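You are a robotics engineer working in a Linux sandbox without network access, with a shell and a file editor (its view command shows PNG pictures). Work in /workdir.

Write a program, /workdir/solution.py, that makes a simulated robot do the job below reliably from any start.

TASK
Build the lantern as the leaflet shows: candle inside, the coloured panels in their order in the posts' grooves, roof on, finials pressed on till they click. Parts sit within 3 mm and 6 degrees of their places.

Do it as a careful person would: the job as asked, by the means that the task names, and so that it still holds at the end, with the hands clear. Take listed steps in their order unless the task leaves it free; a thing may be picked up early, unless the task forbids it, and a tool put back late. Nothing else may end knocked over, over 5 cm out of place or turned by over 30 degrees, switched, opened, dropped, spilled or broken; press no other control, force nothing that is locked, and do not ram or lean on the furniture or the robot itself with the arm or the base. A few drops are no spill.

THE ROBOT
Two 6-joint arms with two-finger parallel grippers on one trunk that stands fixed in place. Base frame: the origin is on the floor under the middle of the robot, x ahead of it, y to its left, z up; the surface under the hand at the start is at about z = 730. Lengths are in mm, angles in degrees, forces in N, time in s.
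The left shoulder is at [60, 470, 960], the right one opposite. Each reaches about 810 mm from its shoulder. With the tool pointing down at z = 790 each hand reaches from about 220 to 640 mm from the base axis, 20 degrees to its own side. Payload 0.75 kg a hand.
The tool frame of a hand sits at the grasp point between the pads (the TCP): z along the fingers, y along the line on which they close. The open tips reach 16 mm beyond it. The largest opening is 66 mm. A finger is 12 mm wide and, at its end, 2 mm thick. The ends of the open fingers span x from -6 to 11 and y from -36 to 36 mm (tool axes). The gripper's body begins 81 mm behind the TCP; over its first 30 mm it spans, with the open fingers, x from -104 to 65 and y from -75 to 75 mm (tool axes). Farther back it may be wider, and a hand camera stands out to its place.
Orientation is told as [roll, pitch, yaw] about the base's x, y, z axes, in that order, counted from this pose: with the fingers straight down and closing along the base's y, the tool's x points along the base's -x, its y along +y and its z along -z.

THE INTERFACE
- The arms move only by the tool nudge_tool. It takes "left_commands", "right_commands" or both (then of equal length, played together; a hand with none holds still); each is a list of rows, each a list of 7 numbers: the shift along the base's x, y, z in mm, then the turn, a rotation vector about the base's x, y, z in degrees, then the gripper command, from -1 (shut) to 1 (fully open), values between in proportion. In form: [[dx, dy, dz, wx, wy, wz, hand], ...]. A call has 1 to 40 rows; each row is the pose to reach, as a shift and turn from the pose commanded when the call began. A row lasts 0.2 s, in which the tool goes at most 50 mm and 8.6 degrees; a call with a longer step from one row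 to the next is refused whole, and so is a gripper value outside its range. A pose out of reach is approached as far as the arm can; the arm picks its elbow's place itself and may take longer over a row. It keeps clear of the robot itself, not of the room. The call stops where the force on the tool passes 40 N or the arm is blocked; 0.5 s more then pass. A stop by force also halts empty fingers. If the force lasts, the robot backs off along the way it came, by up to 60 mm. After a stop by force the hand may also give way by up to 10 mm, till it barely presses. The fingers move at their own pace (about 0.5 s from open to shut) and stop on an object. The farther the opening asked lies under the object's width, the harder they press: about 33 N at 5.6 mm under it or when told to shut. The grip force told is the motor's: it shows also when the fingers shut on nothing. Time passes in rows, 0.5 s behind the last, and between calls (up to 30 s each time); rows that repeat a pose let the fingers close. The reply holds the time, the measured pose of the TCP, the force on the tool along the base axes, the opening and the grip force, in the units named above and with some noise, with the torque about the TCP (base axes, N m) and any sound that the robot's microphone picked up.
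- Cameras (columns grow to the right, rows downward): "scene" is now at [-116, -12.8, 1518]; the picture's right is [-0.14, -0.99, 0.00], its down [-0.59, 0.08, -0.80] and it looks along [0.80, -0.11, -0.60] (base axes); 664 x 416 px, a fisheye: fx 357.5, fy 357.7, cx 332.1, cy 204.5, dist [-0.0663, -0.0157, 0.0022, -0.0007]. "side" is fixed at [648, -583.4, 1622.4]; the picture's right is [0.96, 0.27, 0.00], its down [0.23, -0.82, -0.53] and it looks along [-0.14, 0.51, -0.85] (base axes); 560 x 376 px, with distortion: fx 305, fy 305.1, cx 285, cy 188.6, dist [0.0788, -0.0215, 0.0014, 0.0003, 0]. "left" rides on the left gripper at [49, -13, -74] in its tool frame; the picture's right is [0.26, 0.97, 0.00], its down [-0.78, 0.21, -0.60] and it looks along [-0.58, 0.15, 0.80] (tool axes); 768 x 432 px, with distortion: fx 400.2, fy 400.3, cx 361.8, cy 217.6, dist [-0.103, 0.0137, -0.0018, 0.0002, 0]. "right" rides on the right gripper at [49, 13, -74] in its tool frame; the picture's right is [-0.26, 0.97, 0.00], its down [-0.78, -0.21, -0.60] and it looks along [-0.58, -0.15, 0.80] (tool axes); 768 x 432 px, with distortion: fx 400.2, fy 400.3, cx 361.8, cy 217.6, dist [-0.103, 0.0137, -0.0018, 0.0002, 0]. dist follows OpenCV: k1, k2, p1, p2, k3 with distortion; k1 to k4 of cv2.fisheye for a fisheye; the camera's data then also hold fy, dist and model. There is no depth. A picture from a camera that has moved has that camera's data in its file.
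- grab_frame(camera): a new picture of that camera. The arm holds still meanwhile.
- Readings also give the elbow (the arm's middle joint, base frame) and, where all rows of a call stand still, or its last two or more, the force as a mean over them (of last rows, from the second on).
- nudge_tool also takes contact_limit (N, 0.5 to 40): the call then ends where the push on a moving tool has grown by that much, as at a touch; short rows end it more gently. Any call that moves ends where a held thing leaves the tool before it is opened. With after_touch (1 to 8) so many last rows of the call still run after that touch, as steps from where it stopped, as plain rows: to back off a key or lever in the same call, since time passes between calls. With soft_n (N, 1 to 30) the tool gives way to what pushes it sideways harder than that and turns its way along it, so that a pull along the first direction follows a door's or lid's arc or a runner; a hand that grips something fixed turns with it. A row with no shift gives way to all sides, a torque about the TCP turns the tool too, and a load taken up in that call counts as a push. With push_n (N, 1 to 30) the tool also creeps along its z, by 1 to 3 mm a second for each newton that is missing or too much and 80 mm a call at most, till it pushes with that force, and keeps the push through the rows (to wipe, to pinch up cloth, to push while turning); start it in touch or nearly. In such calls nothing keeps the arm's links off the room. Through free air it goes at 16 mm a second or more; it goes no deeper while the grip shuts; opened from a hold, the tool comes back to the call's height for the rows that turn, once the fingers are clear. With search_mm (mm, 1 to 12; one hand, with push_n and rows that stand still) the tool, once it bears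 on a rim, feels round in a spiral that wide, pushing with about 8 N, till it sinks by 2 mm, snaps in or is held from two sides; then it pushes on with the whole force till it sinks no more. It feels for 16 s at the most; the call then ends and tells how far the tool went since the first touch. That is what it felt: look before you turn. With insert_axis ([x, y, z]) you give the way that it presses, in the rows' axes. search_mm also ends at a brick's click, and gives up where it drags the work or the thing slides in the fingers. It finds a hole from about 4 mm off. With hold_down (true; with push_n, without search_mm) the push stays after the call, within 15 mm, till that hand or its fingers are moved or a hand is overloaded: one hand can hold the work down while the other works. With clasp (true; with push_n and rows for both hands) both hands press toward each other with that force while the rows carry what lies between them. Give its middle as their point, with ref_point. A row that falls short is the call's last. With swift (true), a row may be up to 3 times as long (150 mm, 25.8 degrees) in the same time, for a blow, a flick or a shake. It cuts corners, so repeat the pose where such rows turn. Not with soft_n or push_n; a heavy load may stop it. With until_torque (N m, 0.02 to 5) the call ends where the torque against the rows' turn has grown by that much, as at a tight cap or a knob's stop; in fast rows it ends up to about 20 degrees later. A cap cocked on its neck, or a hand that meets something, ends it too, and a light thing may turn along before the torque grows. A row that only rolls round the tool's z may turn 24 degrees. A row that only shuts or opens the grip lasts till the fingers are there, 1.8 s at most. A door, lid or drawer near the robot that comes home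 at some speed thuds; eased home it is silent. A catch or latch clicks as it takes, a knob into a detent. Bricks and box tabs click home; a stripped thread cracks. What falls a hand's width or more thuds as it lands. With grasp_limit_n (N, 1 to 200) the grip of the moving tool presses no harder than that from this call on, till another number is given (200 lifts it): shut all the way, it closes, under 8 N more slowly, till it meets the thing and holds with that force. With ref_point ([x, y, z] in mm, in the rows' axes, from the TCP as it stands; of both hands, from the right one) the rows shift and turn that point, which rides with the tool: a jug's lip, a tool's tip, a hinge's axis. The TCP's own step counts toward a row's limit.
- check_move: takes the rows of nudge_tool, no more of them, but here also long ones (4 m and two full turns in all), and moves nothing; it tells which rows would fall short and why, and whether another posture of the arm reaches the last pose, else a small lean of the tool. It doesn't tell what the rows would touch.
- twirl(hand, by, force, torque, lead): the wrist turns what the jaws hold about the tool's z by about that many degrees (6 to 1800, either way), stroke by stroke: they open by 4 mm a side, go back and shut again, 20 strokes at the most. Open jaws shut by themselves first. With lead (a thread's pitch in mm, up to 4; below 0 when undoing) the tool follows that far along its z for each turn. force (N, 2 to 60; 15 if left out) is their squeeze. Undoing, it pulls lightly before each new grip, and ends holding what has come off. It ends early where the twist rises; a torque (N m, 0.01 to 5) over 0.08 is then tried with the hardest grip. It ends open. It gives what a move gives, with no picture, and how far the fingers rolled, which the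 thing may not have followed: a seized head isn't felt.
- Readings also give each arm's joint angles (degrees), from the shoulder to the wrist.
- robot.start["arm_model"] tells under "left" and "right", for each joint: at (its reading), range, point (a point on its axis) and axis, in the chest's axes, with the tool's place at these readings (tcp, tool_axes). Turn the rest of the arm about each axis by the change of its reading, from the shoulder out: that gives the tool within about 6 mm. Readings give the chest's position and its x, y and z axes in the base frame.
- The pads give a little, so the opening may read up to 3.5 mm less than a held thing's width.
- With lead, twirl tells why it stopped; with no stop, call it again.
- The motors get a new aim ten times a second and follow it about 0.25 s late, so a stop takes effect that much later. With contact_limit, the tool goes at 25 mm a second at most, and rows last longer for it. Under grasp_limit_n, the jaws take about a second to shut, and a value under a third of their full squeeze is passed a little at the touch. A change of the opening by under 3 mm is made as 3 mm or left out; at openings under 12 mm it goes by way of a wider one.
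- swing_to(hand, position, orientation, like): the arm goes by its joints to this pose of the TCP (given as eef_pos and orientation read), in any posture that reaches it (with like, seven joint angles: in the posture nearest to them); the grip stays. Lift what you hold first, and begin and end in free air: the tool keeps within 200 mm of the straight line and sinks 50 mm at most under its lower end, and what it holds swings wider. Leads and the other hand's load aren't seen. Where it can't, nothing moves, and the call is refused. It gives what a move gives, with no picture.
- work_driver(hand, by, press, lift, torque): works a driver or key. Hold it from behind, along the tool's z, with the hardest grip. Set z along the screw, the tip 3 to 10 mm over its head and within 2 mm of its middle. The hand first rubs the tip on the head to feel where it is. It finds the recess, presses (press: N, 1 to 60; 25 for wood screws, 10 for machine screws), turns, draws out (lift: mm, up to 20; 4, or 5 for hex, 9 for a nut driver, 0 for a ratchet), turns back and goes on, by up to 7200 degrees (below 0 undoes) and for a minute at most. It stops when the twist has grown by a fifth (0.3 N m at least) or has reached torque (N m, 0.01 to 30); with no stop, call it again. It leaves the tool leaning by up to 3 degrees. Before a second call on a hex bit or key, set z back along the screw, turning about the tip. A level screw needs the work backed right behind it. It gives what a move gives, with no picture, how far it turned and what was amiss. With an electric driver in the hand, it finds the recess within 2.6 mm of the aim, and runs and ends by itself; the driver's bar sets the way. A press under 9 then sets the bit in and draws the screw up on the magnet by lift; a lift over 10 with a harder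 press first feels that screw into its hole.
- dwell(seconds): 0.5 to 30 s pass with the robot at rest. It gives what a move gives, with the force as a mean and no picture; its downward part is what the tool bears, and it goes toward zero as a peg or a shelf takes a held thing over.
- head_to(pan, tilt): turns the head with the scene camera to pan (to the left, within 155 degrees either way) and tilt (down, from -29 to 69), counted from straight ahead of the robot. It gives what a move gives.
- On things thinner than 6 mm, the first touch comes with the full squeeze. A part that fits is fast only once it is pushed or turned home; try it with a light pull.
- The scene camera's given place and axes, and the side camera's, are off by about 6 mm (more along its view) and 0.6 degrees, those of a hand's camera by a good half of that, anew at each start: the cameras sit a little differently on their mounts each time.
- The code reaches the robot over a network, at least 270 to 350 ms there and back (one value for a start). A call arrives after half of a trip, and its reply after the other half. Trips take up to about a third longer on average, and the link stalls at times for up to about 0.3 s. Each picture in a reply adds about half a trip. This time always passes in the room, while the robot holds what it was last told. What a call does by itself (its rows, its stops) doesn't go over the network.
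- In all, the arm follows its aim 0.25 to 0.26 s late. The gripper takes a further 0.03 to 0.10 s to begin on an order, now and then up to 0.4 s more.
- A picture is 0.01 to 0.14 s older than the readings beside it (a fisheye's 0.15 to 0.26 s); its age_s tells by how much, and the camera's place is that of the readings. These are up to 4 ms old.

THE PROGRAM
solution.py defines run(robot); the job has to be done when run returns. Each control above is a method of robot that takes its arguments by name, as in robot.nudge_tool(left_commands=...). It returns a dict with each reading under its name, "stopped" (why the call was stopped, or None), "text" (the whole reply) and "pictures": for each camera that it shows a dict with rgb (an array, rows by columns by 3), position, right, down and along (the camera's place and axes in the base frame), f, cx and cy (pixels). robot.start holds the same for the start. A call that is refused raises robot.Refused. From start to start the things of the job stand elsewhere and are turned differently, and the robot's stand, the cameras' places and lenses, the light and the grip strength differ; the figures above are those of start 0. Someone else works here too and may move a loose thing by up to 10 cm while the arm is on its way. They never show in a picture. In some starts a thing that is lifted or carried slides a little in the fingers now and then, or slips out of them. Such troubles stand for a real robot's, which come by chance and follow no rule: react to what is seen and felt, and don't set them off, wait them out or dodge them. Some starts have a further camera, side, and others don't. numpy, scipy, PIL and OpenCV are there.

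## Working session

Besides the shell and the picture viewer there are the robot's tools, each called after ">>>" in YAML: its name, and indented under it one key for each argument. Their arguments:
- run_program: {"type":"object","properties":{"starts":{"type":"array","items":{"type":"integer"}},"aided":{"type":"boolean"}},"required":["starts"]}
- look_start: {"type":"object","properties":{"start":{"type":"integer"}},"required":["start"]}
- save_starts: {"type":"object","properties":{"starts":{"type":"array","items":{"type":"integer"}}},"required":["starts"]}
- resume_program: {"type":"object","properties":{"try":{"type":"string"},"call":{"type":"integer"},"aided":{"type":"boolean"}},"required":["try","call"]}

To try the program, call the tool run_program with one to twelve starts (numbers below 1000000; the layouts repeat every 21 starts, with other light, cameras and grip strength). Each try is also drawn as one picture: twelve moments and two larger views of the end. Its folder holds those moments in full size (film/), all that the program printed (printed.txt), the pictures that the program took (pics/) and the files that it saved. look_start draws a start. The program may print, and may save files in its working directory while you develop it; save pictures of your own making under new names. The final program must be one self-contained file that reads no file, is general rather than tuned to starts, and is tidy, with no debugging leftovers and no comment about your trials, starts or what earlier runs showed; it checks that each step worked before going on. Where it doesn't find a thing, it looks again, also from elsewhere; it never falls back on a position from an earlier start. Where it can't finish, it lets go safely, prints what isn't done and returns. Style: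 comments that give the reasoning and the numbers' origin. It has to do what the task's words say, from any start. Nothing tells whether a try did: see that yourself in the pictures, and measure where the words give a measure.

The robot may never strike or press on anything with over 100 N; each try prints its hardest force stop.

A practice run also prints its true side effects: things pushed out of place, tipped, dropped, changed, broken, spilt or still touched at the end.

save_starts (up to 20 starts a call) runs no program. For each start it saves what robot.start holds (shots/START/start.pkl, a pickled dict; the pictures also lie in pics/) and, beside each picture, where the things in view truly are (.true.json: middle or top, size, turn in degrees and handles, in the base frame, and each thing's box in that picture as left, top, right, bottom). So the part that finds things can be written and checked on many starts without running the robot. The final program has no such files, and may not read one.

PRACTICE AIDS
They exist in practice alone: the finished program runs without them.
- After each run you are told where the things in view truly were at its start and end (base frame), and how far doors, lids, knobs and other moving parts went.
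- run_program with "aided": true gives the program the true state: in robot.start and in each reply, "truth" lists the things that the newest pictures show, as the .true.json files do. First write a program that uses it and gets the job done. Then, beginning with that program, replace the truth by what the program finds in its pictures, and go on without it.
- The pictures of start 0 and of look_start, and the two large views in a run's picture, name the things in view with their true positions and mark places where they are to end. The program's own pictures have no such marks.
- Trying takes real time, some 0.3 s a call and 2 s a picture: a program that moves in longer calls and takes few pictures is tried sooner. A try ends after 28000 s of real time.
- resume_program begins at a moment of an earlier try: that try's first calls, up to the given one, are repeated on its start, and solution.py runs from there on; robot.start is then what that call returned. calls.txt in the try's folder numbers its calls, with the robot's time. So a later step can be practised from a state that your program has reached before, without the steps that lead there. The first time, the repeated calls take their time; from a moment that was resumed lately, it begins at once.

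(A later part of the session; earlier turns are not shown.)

```bash
cd /workdir && mkdir -p bak/src_031 && cp src/*.py bak/src_031/ && wc -l src/*.py && cat src/p6_skills.py
```

```text
  155 src/p1_geometry.py
  231 src/p2_shapes.py
  176 src/p3_vision.py
  244 src/p4_belief.py
  224 src/p5_rig.py
  362 src/p6_skills.py
  210 src/p7_search.py
  220 src/p8_job.py
 1822 total
# ---------------------------------------------------------------------------
# Taking a part and setting it in
# ---------------------------------------------------------------------------

PADS = shift(2, 0, 10)   # the fingers' faces part toward their roots, so they grip 7 mm from their ends
STANDOFF = 45            # a grasp begins, and a release ends, this far back along the fingers
NUDGED = 1, 1, 0, 0, 0, 0.7   # how far the base may slide and turn at a touch
ROUND, SQUARE, FLAT = range(0, 360, 15), range(0, 360, 90), (0, 180)


class Kind:
    """How a kind of part is handled.

    width: between the pads. spots: where the pads may lie, the best first. yaws: the hand's turns there.
    feet: the points that go in first. entry: how high above its seat they meet their guides.
    slack: their play there, to each side. clear: how high the part must be to pass everything."""

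    def __init__(self, width, spots, yaws, feet=((0, 0, 0),), entry=0, slack=0, clear=0, opening=None):
        self.width, self.spots, self.yaws, self.feet = width, spots, yaws, np.array(feet, float)
        self.entry, self.slack, self.clear = entry, slack, max(entry, clear)
        self.opening = opening or min(width + 22, OPEN)


# The base is pinched between its middle hole and one side.
BASE = Kind(53, [(0, y, 20) for y in (-40.4, 40.4)] + [(x, 0, 20) for x in (-40.4, 40.4)], SQUARE)
HOLDER = Kind(48, [(0, 0, 26.5)], ROUND, entry=14.2, slack=1.5)
CANDLE = Kind(38, [(0, 0, 17)], ROUND, entry=7.4, slack=1.2)   # 2.3 mm in the holder, which may be 1 mm off
POST = Kind(18, [(0, 0, z) for z in (80, 95, 65, 50)], SQUARE, [(0, 0, -TENON)], TENON, 0.7)
PANEL = Kind(4, [(0, 0, 97), (0, 0, 105)], FLAT, [(-PANEL_HALF, 0, 0), (PANEL_HALF, 0, 0)], POST_TOP, 1, PIN_TOP)
ROOF = Kind(22, [(0, 0, 54.5)], ROUND, [(x, y, 0) for x, y in square(PITCH)], PIN_TOP - POST_TOP, 2.5)
FINIAL = Kind(17, [(0, 0, 13)], ROUND, entry=PIN_TOP - POST_TOP - ROOF_PLATE, slack=1.6)
# A finial slides in the grip before it clicks, so it is pressed by both fingertips astride its point.
ASTRIDE = Kind(9, [(0, 0, 33)], ROUND, opening=9)


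class Seat:
    """Where a part of this name belongs.

    ideal is its pose on the base; turns about its own axis leave it the same. The parts in the seats
    below guide it. They have play: place() follows their feet, mouth() their upper ends."""

    def __init__(self, name, base, ideal, turns, below=(), place=None, mouth=None):
        self.name, self.base, self.ideal, self.turns, self.below = name, base, ideal, turns, below
        self.place = place or (lambda: base.world() @ ideal)
        self.mouth, self.part = mouth or self.place, None

    def guides(self):
        return [self.base] + [seat.part for seat in self.below]

    def survey(self, rig, views):
        """Measure the guides. The base slides at 4 N, so it may have been pushed a centimetre or two."""
        seen = [rig.seek(views, self.base, (8, 8, 0.3, 0, 0, 4))]
        seen += [rig.seek(views, guide, 1.5 * SEATED) for guide in self.guides()[1:]]
        if seen[0] is False and not any(seen):
            raise Missing(self.base)

    def spin(self, part):
        T = inv(self.place()) @ part.world()
        return min(self.turns, key=lambda spin: norm(untwist(turn(z=-spin) @ T)[3:]))

    def error(self, part):
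        """How far the part's middle is beside and above its place, and by what angle the part is off."""
        middle = part.shape.middle()
        T = inv(self.place() @ turn(z=self.spin(part))) @ part.world()
        off = apply(T, middle) - middle
        return norm(off[:2]), off[2], tilt(T) if self.turns == ROUND else norm(untwist(T)[3:])

    def holds(self, part):
        """The task allows 3 mm and 6 degrees. Only the candle's seat has so much play: another part
        that is all the way down, and not wholly beside its guides, is held closer than a picture tells."""
        aside, above, angle = self.error(part)
        return aside < (2 if part.kind is CANDLE else 4.5) and abs(above) < 2.7 and angle < 5.5

    def fill(self, part):
        part.put(self.base, self.ideal @ turn(z=self.spin(part)), SEATED)
        self.part = part


def strain(T, sign):
    """How awkward a pose is: near the end of reach, with the wrist nearly straight or much twisted."""
    q = inverse(T, sign)
    return (max(0, norm(wrist(T) - shoulder(sign)) - 560) / 30 + max(0, 35 - q[4]) / 15
            + (q[3] / 90) ** 2 + (q[5] / 150) ** 2)


def crowding(room, T):
    """A cost for lack of room round the hand at T and on its way there."""
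    left = min(room.left(T @ shift(z=-back), floor=TABLE) for back in (0, STANDOFF / 2, STANDOFF))
    return np.inf if left < 1.5 else max(0, 15 - left) / 10


def plan_grasp(rig, part, kind, place, turns):
    """The cost, the arm, the hand's pose on the part and the part's turn at place that suit both ends best."""
    source, options = part.world(), []
    for (rank, spot), yaw, lean in itertools.product(enumerate(kind.spots), kind.yaws, range(0, 61, 5)):
        grasp = hand_pose(spot, yaw, lean) @ inv(PADS)
        take = source @ grasp
        # The pads must close level, and toward the part's axis.
        if abs(take[2, 1]) < 0.2 and abs(grasp[:2, 1] @ (-spot[1], spot[0])) < 1:
            options += [(lean / 25 + rank / 8 + strain(take, arm.sign), arm, grasp) for arm in rig.arms
                        if reachable(take, arm.sign) and reachable(shift(z=20) @ take, arm.sign)]
    rooms = {arm: Room(rig, arm, kind.opening, [part], hands=False) for arm in rig.arms}
    best = np.inf, None, None, None
    for cost, arm, grasp in sorted(options, key=lambda o: o[0]):
        if cost > best[0]:
            break
        puts = [(cost + strain(shift(z=kind.clear) @ put, arm.sign), spin, put)
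                for spin in turns for put in [place @ turn(z=spin) @ grasp]]
        tight = functools.cache(lambda: crowding(rooms[arm], source @ grasp))
        for total, spin, put in sorted(puts, key=lambda p: p[0]):
            if (total < best[0] and all(reachable(shift(z=up) @ put, arm.sign) for up in (0, kind.clear + 15))
                    and total + tight() < best[0]):
                best = min(best, (total + tight() + crowding(rooms[arm], put), arm, grasp, spin), key=lambda b: b[0])
    return best


def reach(rig, arm, part, grasp, opening):
    """Bring the hand to grasp on the part, with a last look on the way."""
    rig.travel(arm, part.world() @ grasp @ shift(z=-STANDOFF), opening)
    part.doubt((1.5, 1.5, 0.3, 0.3, 0.3, 0.5))
    if rig.seek([rig.picture(arm)], part, (3, 3, 2, 1, 1, 2)) is False:
        raise Missing(part)
    for back, within in (STANDOFF - 10, 2), (12, 1.5), (0, 0.9):
        goal = part.world() @ grasp @ shift(z=-back)
        arm.follow(goal, 8)
        arm.settle(goal, within)


def grip(rig, arm, part, grasp):
    reach(rig, arm, part, grasp, part.kind.opening)
    local = inv(arm.world()) @ part.world()
    arm.open(0)
    # The pads turn the part's faces onto theirs and centre it.
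    local = PADS @ turn(*np.cross((local @ grasp)[:3, 1], (0, 1, 0)) / DEG) @ inv(PADS) @ local
    local = shift(y=-(local @ grasp @ PADS)[1, 3]) @ local
    part.put(arm, local, (1.5, 0.5, 1.5, 1, 1.5, 0.5), inv(local) @ PADS)
    check_grip(arm, part)


def check_grip(arm, part):
    # The pads give, so the opening reads up to 3.5 mm under the width.
    if not max(part.kind.width - 3.7, 1) < arm.opening < part.kind.width + 4:
        raise Missing(part)


def let_go(arm, part, parent=None, fall=0):
    """Open the fingers and draw them back; the part is then expected so much lower."""
    arm.follow(arm.world(), touching=True)   # takes the load off, so that the hand doesn't jump
    rest = shift(z=-fall) @ part.world()
    part.put(parent, inv(parent.world()) @ rest if parent else rest, (1, 1, 1.5 + fall / 3, 1.5, 1.5, 1.5))
    arm.open(part.kind.opening - 4)
    arm.follow(arm.world() @ shift(z=-STANDOFF), 6, touching=True)


def press(rig, finial):
    """Push a finial down till it is heard to click, or the robot stops at its 40 N."""
    _, arm, grasp, _ = plan_grasp(rig, finial, ASTRIDE, finial.world(), [0])
    if not arm:
        raise Trouble("no hand can press the finial")
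    rig.rest(rig.other(arm))
    reach(rig, arm, finial, grasp, ASTRIDE.opening)
    free, clicks, spot = arm.command(), rig.clicks, (finial.world() @ grasp @ PADS)[:3, 3]
    for _ in range(25):
        off = spot - (arm.world() @ PADS)[:3, 3]
        if rig.clicks > clicks or off[2] > 12 or norm(off[:2]) > 5:
            break   # done, or the fingers are not on it
        # The arm gives about a millimetre for each newton, and not straight up. The loose posts would
        # lean with it, so the fingers are steered back over the pin at each step.
        if not arm.send([shift(*0.6 * off[:2], -4) @ arm.command()]):
            break
    if not rig.reply["stopped"]:
        arm.send(tween(arm.command(), free, 6))
    arm.follow(shift(z=STANDOFF) @ arm.world(), 6, touching=True)


class Fitting:
    """One hand sets the part that it holds into its seat, while the other one watches."""

    def __init__(self, rig, arm, part, seat, spin):
        self.rig, self.arm, self.part, self.seat, self.spin = rig, arm, part, seat, spin
        self.kind, self.observer = part.kind, rig.other(arm)
        self.target, self.source = seat.mouth, part.world()
        # A turn is worth mending when it takes up half of the feet's play.
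        self.angle = min(1.2, 0.45 * self.kind.slack / (norm(self.kind.feet[0, :2]) + 1) / DEG)

    def held(self):
        return self.part.parent is self.arm

    def goal(self, up=0):
        return shift(z=up) @ self.target() @ turn(z=self.spin)

    def tool(self, up):
        return self.goal(up) @ inv(self.part.local())

    def feet(self):
        """How far each foot is from its place in the seat."""
        return apply(self.part.world(), self.kind.feet) - apply(self.goal(), self.kind.feet)

    def height(self):
        return self.feet()[:, 2].max()

    def aside(self):
        return norm(self.feet()[:, :2], axis=1).max()

    def watch(self, heights, across=False):
        """Bring the free hand, on its own side, to where it sees the feet's way at these heights.

        A picture tells little along its line of sight; a second one across the first mends that."""
        sign, last = self.observer.sign, heading(-self.observer.world()[:3, 0])

        def liking(yaw):
            wish = 3 * abs(np.cos((yaw - last) * DEG)) if across else abs(yaw + 50 * sign) / 60
            return wish + max(0, abs(yaw + 85 * sign) - 55) / 5

        marks = np.vstack([apply(self.goal(up), self.kind.feet + aside) for up in heights for aside in 6 * circle(4)])
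        self.rig.face(self.observer, marks, 230, 25, liking, [self.part, self.seat.base])

    def look(self, touched=False):
        """Measure the part against its guides. It may have slid along the pads or turned on them."""
        rig, part, pads = self.rig, self.part, inv(self.part.local()) @ PADS
        check_grip(self.arm, part)
        part.doubt(np.array((0.5, 0.1, 0.5, 0.3, 0.5, 0.1)) * (3 if touched else 1), pads)
        if touched:
            self.seat.base.doubt(NUDGED)
            for guide in self.seat.guides()[1:]:
                guide.jostle()
        # A hand sees its own panel only edge on.
        views = [rig.picture(arm) for arm in (self.observer, self.arm)[:1 if self.kind is PANEL else 2]]
        self.seat.survey(rig, views)
        if not any(rig.seek(views, part, k * np.array((5, 0.5, 5, 2, 6, 1)), pads) for k in (1, 2)):
            raise Trouble(f"the {part.name} is not seen in the fingers")

    def steer(self, down, line=None):
        """One step onto the upright line through the seat, or another pose, and down. Tells how far down it got."""
        error, before = offset(self.part.world(), self.goal() if line is None else line), self.height()
        error[2] = -down
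        self.arm.correct(error, (self.arm.read @ self.part.local())[:3, 3], self.angle)
        went = before - self.height()
        if went > 0.7 * down > 0:
            self.arm.hang()
        return went

    def aim(self, up):
        """Steer till the feet are over their places, at this height."""
        for _ in range(12):
            above = self.height() - up
            if self.aside() < 0.55 * self.kind.slack and above < 1:
                break
            self.steer(np.clip(above, -1, max(1.5, above / 2)))

    def lift(self):
        """Straight up, out of the rack or the lantern, in steps, since the arm strays on a long move."""
        start = self.part.world()
        rise = max(self.kind.clear + 10 - self.feet()[:, 2].min(), 5) if self.aside() < 60 else 32
        for _ in range(20):
            if rise > 3:
                rise += self.steer(-min(rise, 12), start)
        check_grip(self.arm, self.part)

    def put_back(self):
        """Return the part to where it stood."""
        tool = self.source @ inv(self.part.local())
        self.rig.travel(self.arm, shift(z=30) @ tool)
        for up in 15, 2:
            self.arm.follow(shift(z=up) @ tool, 4)
            self.arm.settle(shift(z=up) @ tool)
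        let_go(self.arm, self.part)

    def hover(self):
        """Come to 4 mm above everything, always from above, so that the joints' friction is known."""
        up = self.kind.clear
        self.arm.follow(self.tool(up + 10), 5)
        self.arm.settle(self.goal(up + 10), 1.5, tip=self.part.local())
        self.arm.follow(self.tool(up + 4), 3)
        self.look()

    def rub(self):
        """Spirals on the rim, each centred anew, since the soft wrist lets the tenon drift."""
        for radius in 2, 3, 3, 4:
            if self.height() < self.kind.entry - 2.5:
                break
            centre = shift(*-self.feet()[0, :2], -0.5) @ self.arm.command()
            self.arm.send([shift(*radius * (1 - k / 20) * circle(8)[k % 8]) @ centre for k in range(21)])

    def peck(self, level):
        """Aim, go down till the feet are past this height or the hand leans on them with a few newtons, and tell which."""
        self.aim(level + 2.5)
        unspent = 0
        while unspent < 4 and self.height() > level - 4:
            unspent += 3 - min(self.steer(3), 3)
        if self.kind is POST:
            self.rub()
        self.look(touched=level == self.kind.entry)
        return self.height() < level - 2 and self.aside() < 4

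    def enter(self):
        """Get the feet into their guides; those of a panel have to pass between the pins first."""
        kind, self.target = self.kind, self.seat.mouth
        mouth = kind.entry + 3, kind.entry + 15
        self.rig.travel(self.arm, self.tool(kind.clear + 20))
        self.watch(mouth)
        for _ in range(8):
            self.look(touched=True)
            self.hover()
            if kind.slack <= 1:
                self.watch(mouth, across=True)
                self.look()
            if all(self.peck(level) for level in sorted({kind.clear, kind.entry}, reverse=True)):
                return
            self.lift()
        raise Trouble(f"the {self.part.name} did not go in")

    def slide(self, level):
        """Down the seat's own line to this height; following a post that gives way would push it over."""
        self.target, looked, stalls = self.seat.place, self.height(), 0
        while self.height() > level and stalls < 3:
            stride = np.clip(self.height() / 3, 3, 9)
            stalled = self.steer(stride) < 0.35 * stride
            if stalled or looked - self.height() > 25:
                self.look(touched=True)
                looked = self.height()
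            stalls += stalled
        if self.height() > max(level, self.kind.entry / 2):
            raise Trouble(f"the {self.part.name} sticks")

    def lower(self):
        """Take the part down and let it go. That is done too if it sticks more than half way in:
        pulling would take its guides along, while unloaded it slides home or can be taken anew."""
        if self.kind is PANEL:
            self.slide(self.kind.entry - 25)
            self.watch((3, self.kind.entry / 2))
            self.look()
            self.slide(9)   # it slides the rest by itself; a push near the posts' feet would tilt them far
        else:
            self.slide(4)
            if self.kind in (HOLDER, CANDLE):   # these have play, and are to stand in the middle
                self.look()
                self.aim(1)
            elif self.height() <= 4:
                self.steer(self.height() + 2)
        let_go(self.arm, self.part, self.seat.base, max(self.height(), 0))
        self.seat.base.doubt(NUDGED)

    def sits(self, arm):
        """Whether this hand's camera shows the part in its seat; None if it doesn't show the part."""
        views = [self.rig.picture(arm)]
        self.seat.survey(self.rig, views)
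        return self.seat.holds(self.part) if self.rig.seek(views, self.part, np.full(6, 3)) else None

    def check(self):
        """Whether the part sits right, with a second look from close by before that is denied."""
        if self.sits(self.observer):
            return True
        self.rig.rest(self.observer)
        self.part.doubt(np.full(6, 2))
        self.rig.face(self.arm, self.part.at(*self.part.shape.middle()), 220, 15,
                      lambda yaw: abs(yaw + 45 * self.arm.sign) / 30, [self.part])
        if (sits := self.sits(self.arm)) is None:
            raise Missing(self.part)
        return sits
```

```bash
cd /workdir && cat src/p8_job.py
```

```text
# ---------------------------------------------------------------------------
# The job
# ---------------------------------------------------------------------------

SITE = 315, -12   # here both hands reach all of the lantern from above, well clear of the deck


def lantern(base):
    """The seats in the leaflet's order. The base's -x side, toward the robot, is the front."""
    def level(p):
        return pose(base.world()[:3, :3], p)

    def post(x, y):
        # Its grooves face the two neighbouring posts.
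        return Seat("post", base, shift(x, y, BASE_TOP) @ turn(z=heading((x, y)) + 135), [0])

    def panel(colour, a, b):
        def between_grooves(A, B, z=0):
            p, q = apply(A, (0, 4, z)), apply(B, (4, 0, z))
            return shift(*(p + q) / 2 - (0, 0, z)) @ turn(z=heading(q - p))
        return Seat(colour + " panel", base, between_grooves(a.ideal, b.ideal), FLAT, [a, b],
                    lambda: between_grooves(a.part.world(), b.part.world()),
                    lambda: between_grooves(a.part.world(), b.part.world(), POST_TOP))

    def finial(seat):
        up = POST_TOP + ROOF_PLATE + 1
        return Seat("finial", base, seat.ideal @ shift(z=up), ROUND, [roof, seat], lambda: level(seat.part.at(z=up)))

    holder = Seat("holder", base, shift(z=BASE_TOP - HOLDER.entry), ROUND)
    candle = Seat("candle", base, holder.ideal @ shift(z=HOLDER_TOP - CANDLE.entry), ROUND, [holder])
    front_right, back_right, back_left, front_left = posts = [post(x, y) for x, y in square(PITCH)]
    # The leaflet reads "red in front, yellow right, green behind, blue left".
    panels = [panel("blue", front_left, back_left), panel("green", back_left, back_right),
              panel("yellow", back_right, front_right), panel("red", front_right, front_left)]
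    roof = Seat("roof", base, shift(z=BASE_TOP + POST_TOP), SQUARE, posts,
                mouth=lambda: level(np.mean([s.part.at(z=PIN_TOP) for s in posts], 0) - (0, 0, ROOF.entry)))
    return [holder, candle, *posts, *panels, roof, *map(finial, posts)]


class Job:
    def __init__(self, robot):
        self.rig = rig = Rig(robot)
        kit = [("base", BASE, base_shape()), ("roof", ROOF, roof_shape()), ("holder", HOLDER, holder_shape()),
               ("candle", CANDLE, candle_shape())]
        kit += [(colour + " panel", PANEL, panel_shape(paint))
                for colour, paint in (("red", RED), ("green", GREEN), ("blue", BLUE), ("yellow", BRASS))]
        kit += 4 * [("post", POST, post_shape())] + 4 * [("finial", FINIAL, finial_shape())]
        rig.parts = [Part(rig.belief, *item) for item in kit]
        self.base = rig.parts[0]
        self.seats = lantern(self.base)
        self.at_site = False
        self.fitting = None   # the part that is being set in
        self.latest = None    # the one set in last

    def loose(self):
        return [p for p in self.rig.parts[1:] if all(seat.part is not p for seat in self.seats)]

    def next_step(self):
        finials = [seat.part for seat in self.seats if seat.part and seat.part.kind is FINIAL]
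        empty = [seat for seat in self.seats if not seat.part]
        if not self.at_site:
            return self.fetch_base
        if self.rig.clicks < len(finials):
            return functools.partial(self.press_home, finials)
        if self.fitting:
            return self.set_in
        if empty:   # like parts may go in any order
            return functools.partial(self.take, [seat for seat in empty if seat.name == empty[0].name])
        return None

    def build(self):
        """Work till all is done (True), or till one step has failed too often."""
        self.rig.rest(*self.rig.arms)
        failures, trouble = 0, None
        while (step := self.next_step()) and failures < 8:
            try:
                if trouble:
                    self.recover(trouble)
                    step = self.next_step()
                trouble, done = None, self.progress()
                step()
                failures *= self.progress() <= done
            except (Trouble, self.rig.robot.Refused) as new:
                print("Trouble:", new)
                failures, trouble = failures + 1, new
        return not step

    def progress(self):
        return self.at_site + sum(bool(seat.part) for seat in self.seats) + self.rig.clicks

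    def locate(self, parts):
        """Make sure that the places of these parts are known, and of all others if they can be found."""
        if any(part.lost for part in parts):
            find(self.rig, sorted(self.rig.parts, key=lambda part: part not in parts))
        for part in parts:
            if part.lost:
                raise Trouble(f"the {part.name} is nowhere to be seen")

    def inspect(self, arm, part, yaw, distance=200, lean=15):
        """Look at a part and its neighbours from close by."""
        rig = self.rig
        rig.face(arm, part.at(*part.shape.middle()), distance, lean, lambda y: abs(y - yaw) / 30, [part])
        view = rig.picture(arm)
        if not rig.seek([view], part, (5, 5, 3, 1, 1, 4)):
            raise Missing(part)
        for other in self.loose():
            if other is not part and other.known() and not other.guessed and norm(other.at() - part.at()) < 100:
                rig.see(view, other)

    def fetch_base(self):
        """Slide the base to the site, unless it is there. Two looks with each hand also calibrate the arms."""
        rig, base = self.rig, self.base
        self.locate([base])
        goal = shift(*SITE, base.at()[2])
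        if norm(offset(base.world(), goal) * (1, 1, 0, 0, 0, 3)) < 30:
            for arm in rig.right, rig.left:
                self.inspect(arm, base, -30 * arm.sign, 240, 10)
                self.inspect(arm, base, -80 * arm.sign, 200, 20)
                rig.rest(arm)
            self.at_site = True
            return
        _, arm, grasp, _ = plan_grasp(rig, base, BASE, goal, [0])
        if not arm:
            raise Trouble("no hand reaches the base")
        self.inspect(arm, base, -15 * arm.sign, 260, 10)
        self.inspect(arm, base, -45 * arm.sign, 210, 10)
        start = base.world()
        grip(rig, arm, base, grasp)
        corner = shift(x=SITE[0] - start[0, 3]) @ start   # out from between the trays first
        for T in tween(start, corner, 50) + tween(corner, goal, 50):
            arm.follow(T @ inv(base.local()), 10)
            check_grip(arm, base)
        let_go(arm, base)
        base.put(None, shift(*base.at()[:2], goal[2, 3]) @ turn(z=heading(base.world()[:3, 0])), (4, 4, 0.5, 0.2, 0.2, 3))

    def plan(self, parts, seats):
        """The easiest move of those that leave the other like parts a good way into the other seats."""
        plans = [[plan_grasp(self.rig, p, p.kind, s.place(), s.turns) for s in seats] for p in parts]
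        costs = np.array([[min(plan[0], 20) for plan in row] for row in plans])
        i, j = min(zip(*linear_sum_assignment(costs)), key=lambda ij: costs[ij])
        part, seat, (_, arm, grasp, spin) = parts[i], seats[j], plans[i][j]
        if not arm and part.kind is POST:   # set it in turned wrongly; from there it can be taken anew
            _, arm, grasp, spin = plan_grasp(self.rig, part, POST, seat.place(), SQUARE)
        if not arm:
            raise Trouble(f"no hand can bring the {part.name} to its place")
        return part, seat, arm, grasp, spin

    def take(self, seats):
        rig = self.rig
        parts = [part for part in self.loose() if part.name == seats[0].name]
        self.locate([self.base] + parts)
        for part in parts:
            if part.guessed:
                read_grooves(rig, part)
        part, seat, arm, grasp, spin = self.plan(parts, seats)
        yaw = heading(-(part.world() @ grasp)[:3, 0])
        rig.rest(rig.other(arm))
        part.doubt((2, 2, 0, 0, 0, 0))   # taking a neighbour may have shifted the tray
        self.inspect(arm, part, yaw - 60 * np.sign(yaw) * (part.kind is PANEL))
        grip(rig, arm, part, grasp)
        self.fitting = Fitting(rig, arm, part, seat, spin)
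        self.fitting.lift()

    def set_in(self):
        fitting = self.fitting
        self.locate([self.base])
        if fitting.held():
            fitting.enter()
            fitting.lower()
        sits, self.fitting = fitting.check(), None
        if not sits:
            raise Trouble(f"the {fitting.part.name} does not sit right")
        fitting.seat.fill(fitting.part)
        self.latest = fitting.part
        self.rig.rest(fitting.arm, fitting.observer)

    def press_home(self, finials):
        """Press the latest finial; if no click comes, it was home already and another one has let go."""
        for finial in sorted(finials, key=lambda p: p is not self.latest):
            press(self.rig, finial)
            if self.rig.clicks >= len(finials):
                return
        raise Trouble("a finial did not click")

    def recover(self, trouble):
        """Get clear of the parts, and forget what has turned out wrong."""
        missing = trouble.part if isinstance(trouble, Missing) else None
        if not self.fitting or self.fitting.part is missing:
            self.fitting = None
            for arm in self.rig.arms:
                for part in self.rig.borne(arm):
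                    let_go(arm, part)
        elif self.fitting.held():
            self.fitting.lift()
        if missing:
            missing.put(None, missing.world(), np.zeros(6))
            missing.lost = True
            for seat in self.seats:
                if seat.part is missing:
                    seat.part = None
            if missing is self.base and not self.fitting and not self.rig.borne(missing):
                self.at_site = False

    def finish(self):
        """Leave nothing in the hands and the hands clear, and tell what is not done."""
        steps = [self.fitting.put_back] if self.fitting and self.fitting.held() else []
        for step in steps + [functools.partial(self.rig.rest, arm) for arm in self.rig.arms]:
            try:
                step()
            except (Trouble, self.rig.robot.Refused) as trouble:
                print("Trouble:", trouble)
        undone = [f"a {seat.name} is not in place" for seat in self.seats if not seat.part]
        undone += ["not all finials have clicked"] * (self.rig.clicks < 4)
        print("Not done: " + "; ".join(undone) if undone else "The lantern is built.")


def run(robot):
    job = Job(robot)
    job.build()
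    job.finish()
```

```bash
cd /workdir && cat src/p4_belief.py src/p5_rig.py
```

```text
# ---------------------------------------------------------------------------
# What is believed about arms, cameras and parts: one Kalman filter over all
# their errors, so that every picture of a part also calibrates the arm.
# ---------------------------------------------------------------------------

class Belief:
    def __init__(self):
        self.x, self.P = np.zeros(0), np.zeros((0, 0))

    def add(self, sigmas):
        """New unknowns with these standard deviations; returns their numbers."""
        slots = len(self.x) + np.arange(len(sigmas))
        self.x, self.P = np.pad(self.x, (0, len(slots))), np.pad(self.P, (0, len(slots)))
        self.fade(slots, 0, sigmas)
        return slots

    def fade(self, slots, keep, sigmas):
        """Keep a share of what is known about the slots, and add fresh doubt."""
        self.x[slots] *= keep
        self.P[slots] *= keep
        self.P[:, slots] *= keep
        self.P[slots, slots] += np.square(sigmas)

    def relative(self, a, b):
        """The pose of frame b in frame a, its Jacobian over the unknowns, and its covariance."""
        T, J = inv(a.world()) @ b.world(), np.zeros((6, len(self.x)))
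        for i in set(a.chain()) | set(b.chain()):
            self.x[i] += 1e-3
            J[:, i] = untwist(inv(T) @ inv(a.world()) @ b.world()) * 1e3
            self.x[i] -= 1e-3
        return T, J, J @ self.P @ J.T + 1e-6 * np.eye(6)

    def update(self, J, spread, correction, information):
        """Take in a fit that moved a relative pose by correction."""
        PJ = self.P @ J.T
        self.x += PJ @ np.linalg.solve(spread, correction)
        self.P -= PJ @ np.linalg.solve(np.eye(6) + information @ spread, information) @ PJ.T
        self.P = (self.P + self.P.T) / 2


class Frame:
    """A pose on a parent frame (None: the robot's base frame), with an unknown error."""

    def __init__(self, belief, parent=None, nominal=None, sigmas=(0,) * 6):
        self.belief, self.parent = belief, parent
        self.nominal = np.eye(4) if nominal is None else nominal
        self.slots = belief.add(sigmas)

    def local(self):
        return self.nominal @ twist(self.belief.x[self.slots])

    def world(self):
        return self.parent.world() @ self.local() if self.parent else self.local()

    def chain(self):
        return [*self.slots, *(self.parent.chain() if self.parent else ())]

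    def put(self, parent, local, sigmas, about=np.eye(4)):
        """Start afresh from this pose on this parent."""
        self.parent, self.nominal = parent, local
        self.belief.fade(self.slots, 0, np.zeros(6))
        self.doubt(sigmas, about)

    def doubt(self, sigmas, about=np.eye(4)):
        """Allow for shifts along and turns about the axes of a pose in this frame."""
        R = about[:3, :3]
        A = np.block([[R, np.cross(about[:3, 3], R.T).T * DEG], [0 * R, R]]) * sigmas
        self.belief.P[np.ix_(self.slots, self.slots)] += A @ A.T

    def spin(self, angle):
        """Turn the frame about its own z, and keep what is known of its errors."""
        belief, slots, R = self.belief, self.slots, turn(z=angle)
        A = block_diag(R[:3, :3], R[:3, :3])
        belief.x[slots] = belief.x[slots] @ A
        belief.P[:, slots] = belief.P[:, slots] @ A
        belief.P[slots] = A.T @ belief.P[slots]
        self.nominal = self.nominal @ R


SEATED = np.array([0.6, 0.6, 0.3, 1.3, 1.3, 2])   # the play of a part in its seat, as standard deviations


class Part(Frame):
    def __init__(self, belief, name, kind, shape):
        super().__init__(belief)
        self.name, self.kind, self.shape = name, kind, shape
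        self.lost = True
        self.searches = 0     # how often it has been sought
        self.guessed = True   # whether its turn is; that of a post doesn't show from afar

    def known(self):
        """Whether its place is known, and that of the part it sits on."""
        return not (self.lost or isinstance(self.parent, Part) and self.parent.lost)

    def at(self, x=0, y=0, z=0):
        return apply(self.world(), (x, y, z))

    def jostle(self):
        """A touch may have moved it in its seat, though never far from there."""
        self.belief.fade(self.slots, 0.85, np.sqrt(1 - 0.85 ** 2) * SEATED)


# ---------------------------------------------------------------------------
# The arms
# ---------------------------------------------------------------------------

# Half the dead band that friction gives each joint, from slow sweeps to and fro.
# Taken a fifth too small, since too much makes corrections overshoot.
PLAY = np.array([0.14, 0.95, 0.2, 0.04, 0.1, 0.12])
# How the true pose differs from the one read: the joints' zeros, their flex under the
# hand's weight, a fixed rest, and a rest that wanders as the arm moves.
ZEROS, FLEX = (1.5, 1.5, 1.5, 4, 2, 3), (0, 0.3, 0.3, 0.5, 0.5, 0)
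FIXED, WANDER = (3, 3, 3, 0.7, 0.7, 0.7), np.array([0.7, 0.7, 0.7, 0.2, 0.2, 0.2])
MOUNT = 3, 3, 3.5, 0.35, 0.35, 0.35   # a hand camera on its gripper, as the task gives it
OPEN = 66


class Arm(Frame):
    def __init__(self, rig, side):
        super().__init__(rig.belief, sigmas=(*ZEROS, *FLEX, *FIXED, *WANDER))
        self.rig, self.side, self.sign = rig, side, 1 if side == "left" else -1
        self.q = None
        self.refresh()
        self.aim = self.q.copy()    # the joint angles last commanded
        self.lag = np.zeros(6)      # where each joint stands in its dead band
        self.sag = np.zeros(6)      # how far, beyond that, it hangs off its command in free air
        self.grip = 1.0
        self.camera = Frame(rig.belief, self, inv(self.read) @ View(rig.reply["pictures"][side]).told, MOUNT)
        self.mounted = False        # whether the camera's place has been measured against the fingers

    def refresh(self, read=None):
        reply, before = self.rig.reply, self.q
        R = Rotation.from_euler("xyz", reply[self.side + "_orientation"], degrees=True).as_matrix()
        self.read = pose(R, reply[self.side + "_eef_pos"]) @ DOWN if read is None else read
        self.opening, self.force = reply[self.side + "_opening"], np.array(reply[self.side + "_contact_force"])
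        self.q = inverse(self.read, self.sign)
        self.levers = jacobian(self.q, self.sign)[2] / 10
        if before is not None:
            keep = np.exp(-norm(self.q - before) / 30)
            self.belief.fade(self.slots[18:], keep, WANDER * np.sqrt(1 - keep ** 2))

    def truly(self, q, levers):
        x = self.belief.x[self.slots]
        return moved(forward(q + x[:6] + x[6:12] * levers, self.sign)[0], x[12:18] + x[18:])

    def local(self):
        return self.truly(self.q, self.levers)

    def to_read(self, goal):
        """The pose that will be read when the tool truly is at goal."""
        T = goal
        for _ in range(4):
            q = inverse(T, self.sign)
            T = forward(q, self.sign)[0] @ inv(self.truly(q, jacobian(q, self.sign)[2] / 10)) @ goal
        return T

    def command(self):
        return forward(self.aim, self.sign)[0]

    def send(self, aims):
        """Command these poses in turn, in rows that keep under the limits of 50 mm and 8.6 degrees."""
        poses = [self.command()]
        for T in aims:
            last = poses[-1]
            d = offset(last, T)
            n = int(max(norm(d[:3]) / 45, norm(d[3:]) / 8)) + 1
            poses += [moved(last, d * (k + 1) / n) for k in range(n)]
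        for k in range(0, len(poses) - 1, 40):
            rows = [[*map(float, offset(poses[k], T)), self.grip] for T in poses[k + 1:k + 41]]
            self.rig.call("nudge_tool", **{self.side + "_commands": rows})
            self.aim = inverse(poses[k + len(rows)], self.sign)
            if self.rig.reply["stopped"]:
                self.aim, self.lag = self.q.copy(), np.zeros(6)
                # Fingers that only leaned on a thing are also stopped when it leaves them; they go on.
                harmless = "left the tool" in self.rig.reply["stopped"] and not self.rig.borne(self)
                return harmless and self.send(poses[np.argmin([norm(offset(self.read, T)) for T in poses]):])
        return True

    def hang(self):
        """Note the sag, while nothing holds the hand up."""
        self.sag = self.aim - self.q - self.lag

    def drive(self, path, touching=False):
        """Go through these joint angles, one a row, each joint's command leading by its dead band.

        While the hand touches something, the sag last seen in free air is used."""
        if not touching:
            self.hang()
        lag, aims = self.lag, []
        for k, (a, b) in enumerate(zip([self.q] + path, path)):
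            lag = np.clip(lag + (b - a) / 0.1 * PLAY, -PLAY, PLAY)
            aims += [a + self.sag + lag] * (k == 0) + [b + self.sag + lag]
        if not self.send([forward(q, self.sign)[0] for q in aims]):
            raise Trouble(f"the {self.side} arm was stopped ({self.rig.reply['stopped']})")
        self.lag = lag

    def follow(self, goal, speed=10, touching=False):
        """Go straight to this true pose, speed mm a row."""
        self.drive([inverse(T, self.sign) for T in tween(self.read, self.to_read(goal), speed)], touching)

    def step(self, d):
        """Shift and turn the command by d, and keep track of the dead bands."""
        q, aim = self.q, self.aim
        if self.send(tween(self.command(), moved(self.command(), d), 5)):
            went = self.q - q
            lag = np.clip(self.lag + self.aim - aim - went, -PLAY, PLAY)
            self.lag = np.where(np.abs(went) > 0.25, np.sign(went) * PLAY, lag)

    def correct(self, error, point=None, slack=0.6):
        """One step that moves a point riding with the tool by error, a few mm or degrees.

        Turns come in jumps of half a degree, so the tool is only turned when it is off by slack."""
        J, at_point = jacobian(self.q, self.sign), jacobian(self.q, self.sign, point)
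        for axes in 3, 6:
            d = np.zeros(6)
            for _ in range(150):
                push = self.lag + np.linalg.solve(J, d)
                rest = error - at_point @ (push - np.clip(push, -PLAY, PLAY))
                d[:axes] += 0.5 * rest[:axes]
            if norm(rest[3:]) < slack and norm(rest[:3]) < 0.3:
                break
        self.step(d)

    def settle(self, goal, within=1.0, slack=0.8, tip=np.eye(4), tries=5):
        """Correct by the readings till the frame tip of the tool is at goal."""
        for _ in range(tries):
            error = offset(self.world() @ tip, goal)
            if norm(error[:3]) < within and norm(error[3:]) < slack:
                return True
            self.correct(error, (self.read @ tip)[:3, 3], slack)
        return False

    def open(self, width):
        self.grip = float(np.clip(2 * width / OPEN - 1, -1, 1))
        self.send([self.command()] * 2)


def tween(A, B, speed):
    """Poses on the straight way after A up to B, about speed mm apart."""
    d = offset(A, B)
    n = int(max(norm(d[:3]), 4 * norm(d[3:])) / speed) + 1
    return [moved(A, d * (k + 1) / n) for k in range(n)]


# ---------------------------------------------------------------------------
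# The robot with what it knows: looking, and getting about without touching
# ---------------------------------------------------------------------------

TABLE = 730
LOW = TABLE + 22   # trays and racks reach about this high; they are not mapped, but kept above
FAR, SIDE = 660, 620   # the work lies within these; beyond stand walls and the leaflet, which leans back
DECK_FRONT, DECK_TOP = 168, 840   # the slab that carries the arms
DECK = Shape(50).box((-400, DECK_FRONT), (-600, 600), (700, DECK_TOP), PLAIN)


class Rig:
    def __init__(self, robot):
        self.robot, self.reply, self.belief = robot, robot.start, Belief()
        self.left, self.right = self.arms = [Arm(self, "left"), Arm(self, "right")]
        self.head = Frame(self.belief, sigmas=(4, 4, 7, 0.4, 0.4, 0.4))   # the scene camera, as the task gives it
        self.parts = []
        self.whole = Frame(self.belief)   # a part with all that sits on it, taken as one thing
        # Where a part may stand, 4 mm apart. The first overview cuts this down to the table.
        self.spots = np.array(list(itertools.product(range(DECK_FRONT, FAR, 4), range(-SIDE, SIDE, 4), [0.0])))
        self.surveyed = False
        self.clicks = 0   # catches heard to take, less those heard to let go

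    def call(self, control, **arguments):
        self.reply = getattr(self.robot, control)(**arguments)
        heard = str(self.reply.get("heard"))
        self.clicks += heard.count("snap") + heard.count("click") - heard.count("pop")
        for arm in self.arms:
            arm.refresh()

    def other(self, arm):
        return self.right if arm is self.left else self.left

    def borne(self, frame):
        """The parts in this hand, or on this part."""
        return [part for part in self.parts if part.parent is frame]

    def bodies(self, but=()):
        """Shapes and frames of both hands and of all parts whose places are known."""
        hands = [(hand_shape(round(arm.opening)), arm) for arm in self.arms]
        return [(s, f) for s, f in hands + [(p.shape, p) for p in self.parts if p.known()] if f not in but]

    def whole_shape(self, part):
        shape = Shape(3)
        for piece in [part] + self.borne(part):
            shape.add(piece.shape, inv(part.world()) @ piece.world())
        return shape

    # -- looking

    def picture(self, arm):
        view = View(self.robot.grab_frame(camera=arm.side)["pictures"][arm.side])
        arm.refresh(view.told @ inv(arm.camera.nominal))   # it may have crept since the last reading
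        view.camera = arm.camera
        if not arm.mounted and arm.opening > OPEN - 3:
            self.cover(view, arm)
            arm.mounted = self.measure(view, arm, finger_edges(arm.opening), 0.5)
        return view

    def overview(self, pan=0):
        self.call("head_to", pan=pan, tilt=46)
        view = View(self.robot.grab_frame(camera="scene")["pictures"]["scene"])
        view.camera, self.head.nominal = self.head, view.told
        return view

    def cover(self, view, *frames):
        """Tell the view what may hide these frames' shapes."""
        eye = inv(view.camera.world())
        view.cover = [(s, eye @ f.world()) for s, f in self.bodies(frames)] + [(DECK, eye)]

    def measure(self, view, frame, shape, least):
        """Fit a shape in the picture and learn from it, if at least this share of its edges is found."""
        if len(view.edges(shape, inv(view.camera.world()) @ frame.world())[0]) < 20:
            return None
        expected, J, spread = self.belief.relative(view.camera, frame)
        T, information, found, surprise = match(view, shape, expected, spread)
        if found < least or surprise > 5:
            return False
        self.belief.update(J, spread, untwist(inv(expected) @ T), information)
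        return True

    def see(self, view, part, least=0.5):
        """Measure a part: True if it is there, False if not, None if it is out of sight.

        A strip of the base is easy to mistake, the lantern as a whole is not; so that is fitted
        first. Its parts have play, so it tells the base's place only to a millimetre."""
        seen = None
        if self.borne(part):
            self.whole.put(part, np.eye(4), (1, 1, 0.5, 0.5, 0.5, 0.7))
            self.cover(view, part, *self.borne(part))
            if not (seen := self.measure(view, self.whole, self.whole_shape(part), least)):
                return seen
        self.cover(view, part)
        alone = self.measure(view, part, part.shape, least)
        return seen or alone

    def seek(self, views, part, wider, about=np.eye(4)):
        """The same over several pictures. A part that fits in none is sought again with more doubt."""
        seen = {self.see(view, part) for view in views} - {None}
        if seen == {False}:
            before = self.belief.P.copy()
            part.doubt(wider, about)
            seen = {self.see(view, part, least=0.6) for view in views} - {None}
            if True not in seen:
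                self.belief.P = before
        return max(seen, default=None)

    def face(self, arm, points, distance, lean, liking, subjects=()):
        """Bring the open hand to a place from which the points are in plain sight.

        liking(yaw) ranks the directions; distance and lean are kept as well as may be."""
        points = np.atleast_2d(points)
        eye, room = arm.camera.local()[:3, 3], Room(self, arm, OPEN)
        # The ray that passes between the fingertips, where the picture is widest.
        ray = unit((-0.47, -eye[1] / 100, 0.88))
        cover = [(s, inv(f.world())) for s, f in self.bodies([arm, *subjects])] + [(DECK, np.eye(4))]
        options = itertools.product(range(-180, 180, 15), range(-10, 55, 10), range(distance, distance + 161, 40))
        best = np.inf, None
        for cost, yaw, tip, far in sorted((liking(y) + abs(t - lean) / 30 + (f - distance) / 80, y, t, f) for y, t, f in options):
            if cost > best[0]:
                break
            T = hand_pose((0, 0, 0), yaw, tip)
            T = shift(*points.mean(0) - apply(T, eye + far * ray)) @ T
            if reachable(T, arm.sign, 12) and room.left(T) > 25:
                cost += 4 * np.any([s.hides(apply(W @ T, eye), apply(W, points)) for s, W in cover], 0).mean()
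                if cost < best[0] and route(room, arm, T)[0] > 0.8:
                    best = cost, T
        if best[1] is None:
            raise Trouble(f"the {arm.side} hand has no place to look from")
        self.travel(arm, best[1], OPEN)

    # -- getting about

    def travel(self, arm, goal, opening=None):
        """Go to a pose in free air, and have the fingers this far open there."""
        if opening and opening < arm.opening - 3:
            arm.open(opening)
        room = Room(self, arm, arm.opening)
        while (left := room.left(arm.world())) < 8:   # fingers that are still among the parts rise straight out
            up = shift(z=20) @ arm.world()
            if room.left(up) < left - 2 or not reachable(up, arm.sign):
                break
            arm.follow(up, 5, touching=True)
        ease, path = route(room, arm, goal)
        if ease < 0.4:
            raise Trouble(f"the {arm.side} hand has no free way")
        first, last = arm.q - inverse(arm.world(), arm.sign), inverse(arm.to_read(goal), arm.sign) - path[-1]
        arm.drive([q + first + (last - first) * (k + 1) / len(path) for k, q in enumerate(path)])
        if opening and opening > arm.opening + 3:
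            arm.open(opening)

    def rest(self, *arms):
        for arm in arms:
            if norm(arm.world()[:3, 3] - rest_pose(arm)[:3, 3]) > 30:
                self.travel(arm, rest_pose(arm))


def rest_pose(arm):
    """Beside the work and above all parts, out of the head camera's way."""
    return hand_pose((305, 420 * arm.sign, 1030), -10 * arm.sign)


def raised(T, height, sign):
    """T lifted to this height at least, and drawn toward the shoulder as far as its reach demands."""
    T = shift(z=max(0, height - T[2, 3])) @ T
    w = wrist(T) - shoulder(sign)
    most = np.sqrt(max(REACH ** 2 - w[2] ** 2, 0))
    return shift(*unit(w[:2]) * min(0, most - norm(w[:2]))) @ T


def route(room, arm, goal):
    """The simplest roomy way, or else the least tight: its share of the room wanted, and its joint angles."""
    start, outward = arm.world(), shift(y=130 * arm.sign)
    ends = [(T[:3, 3], room.left(T)) for T in (start, goal)]
    detours = [], [outward @ start], [outward @ goal], [outward @ start, outward @ goal], [rest_pose(arm)]
    best = -np.inf, None
    for via, height in itertools.product(detours, (0, 860, 920, 980, 1040, 1100)):
        stops = [start] + [raised(T, height, arm.sign) for T in [start] + via + [goal]] + [goal]
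        path, ease = joint_path([inverse(T, arm.sign) for T in stops], arm.sign), 1
        for q in path:
            T = forward(q, arm.sign)[0]
            # On its way the arm trails by a centimetre or two; near the ends there may be less room.
            wanted = np.clip(min(left - 3 + 0.15 * norm(T[:3, 3] - p) for p, left in ends), 2, 25)
            leaning = min(JOINT_LOW[1], arm.q[1]) - q[1]
            ease = min(ease, room.left(T) / wanted, 2 - leaning / 3)
            if ease < best[0]:
                break
        if ease == 1:
            return ease, path
        if ease > best[0] + 0.04:
            best = ease, path
    return best


def joint_path(stops, sign):
    """Joint angles through the stops, in steps of 30 mm or 6 degrees at most."""
    path = []
    for a, b in zip(stops, stops[1:]):
        d = offset(forward(a, sign)[0], forward(b, sign)[0])
        n = int(np.ceil(max(norm(d[:3]) / 30, norm(d[3:]) / 6, np.abs(b - a).max() / 7) - 1e-3))
        path += [a + (b - a) * (k + 1) / n for k in range(n)]
    return path or stops[-1:]


class Room:
    """Tells how far a hand, with what it holds, would be from everything else."""

    def __init__(self, rig, arm, opening, ignore=(), hands=True):
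        held = rig.borne(arm)
        self.own = [(hand_shape(round(opening)), np.eye(4))] + [(p.shape, p.local()) for p in held if p not in ignore]
        others = rig.bodies([arm, *held, *ignore] + ([] if hands else rig.arms))
        self.cloud = np.vstack([np.zeros((0, 3))] + [apply(f.world(), s.cloud()) for s, f in others])
        self.wrist = wrist(rig.other(arm).world()) if hands else np.full(3, np.inf)

    def left(self, T, floor=LOW):
        room = min(norm(wrist(T) - self.wrist) - 140, SIDE - abs(wrist(T)[1]))
        for shape, local in self.own:
            x, y, z = apply(T @ local, shape.corners).T
            room = min(room, shape.distance(apply(inv(T @ local), self.cloud)), z.min() - floor + 10,
                       np.maximum(x - DECK_FRONT, z - DECK_TOP - 20).min(), (FAR + (z - TABLE) / 2 - x).min(),
                       SIDE - np.abs(y).max())
        return room
```

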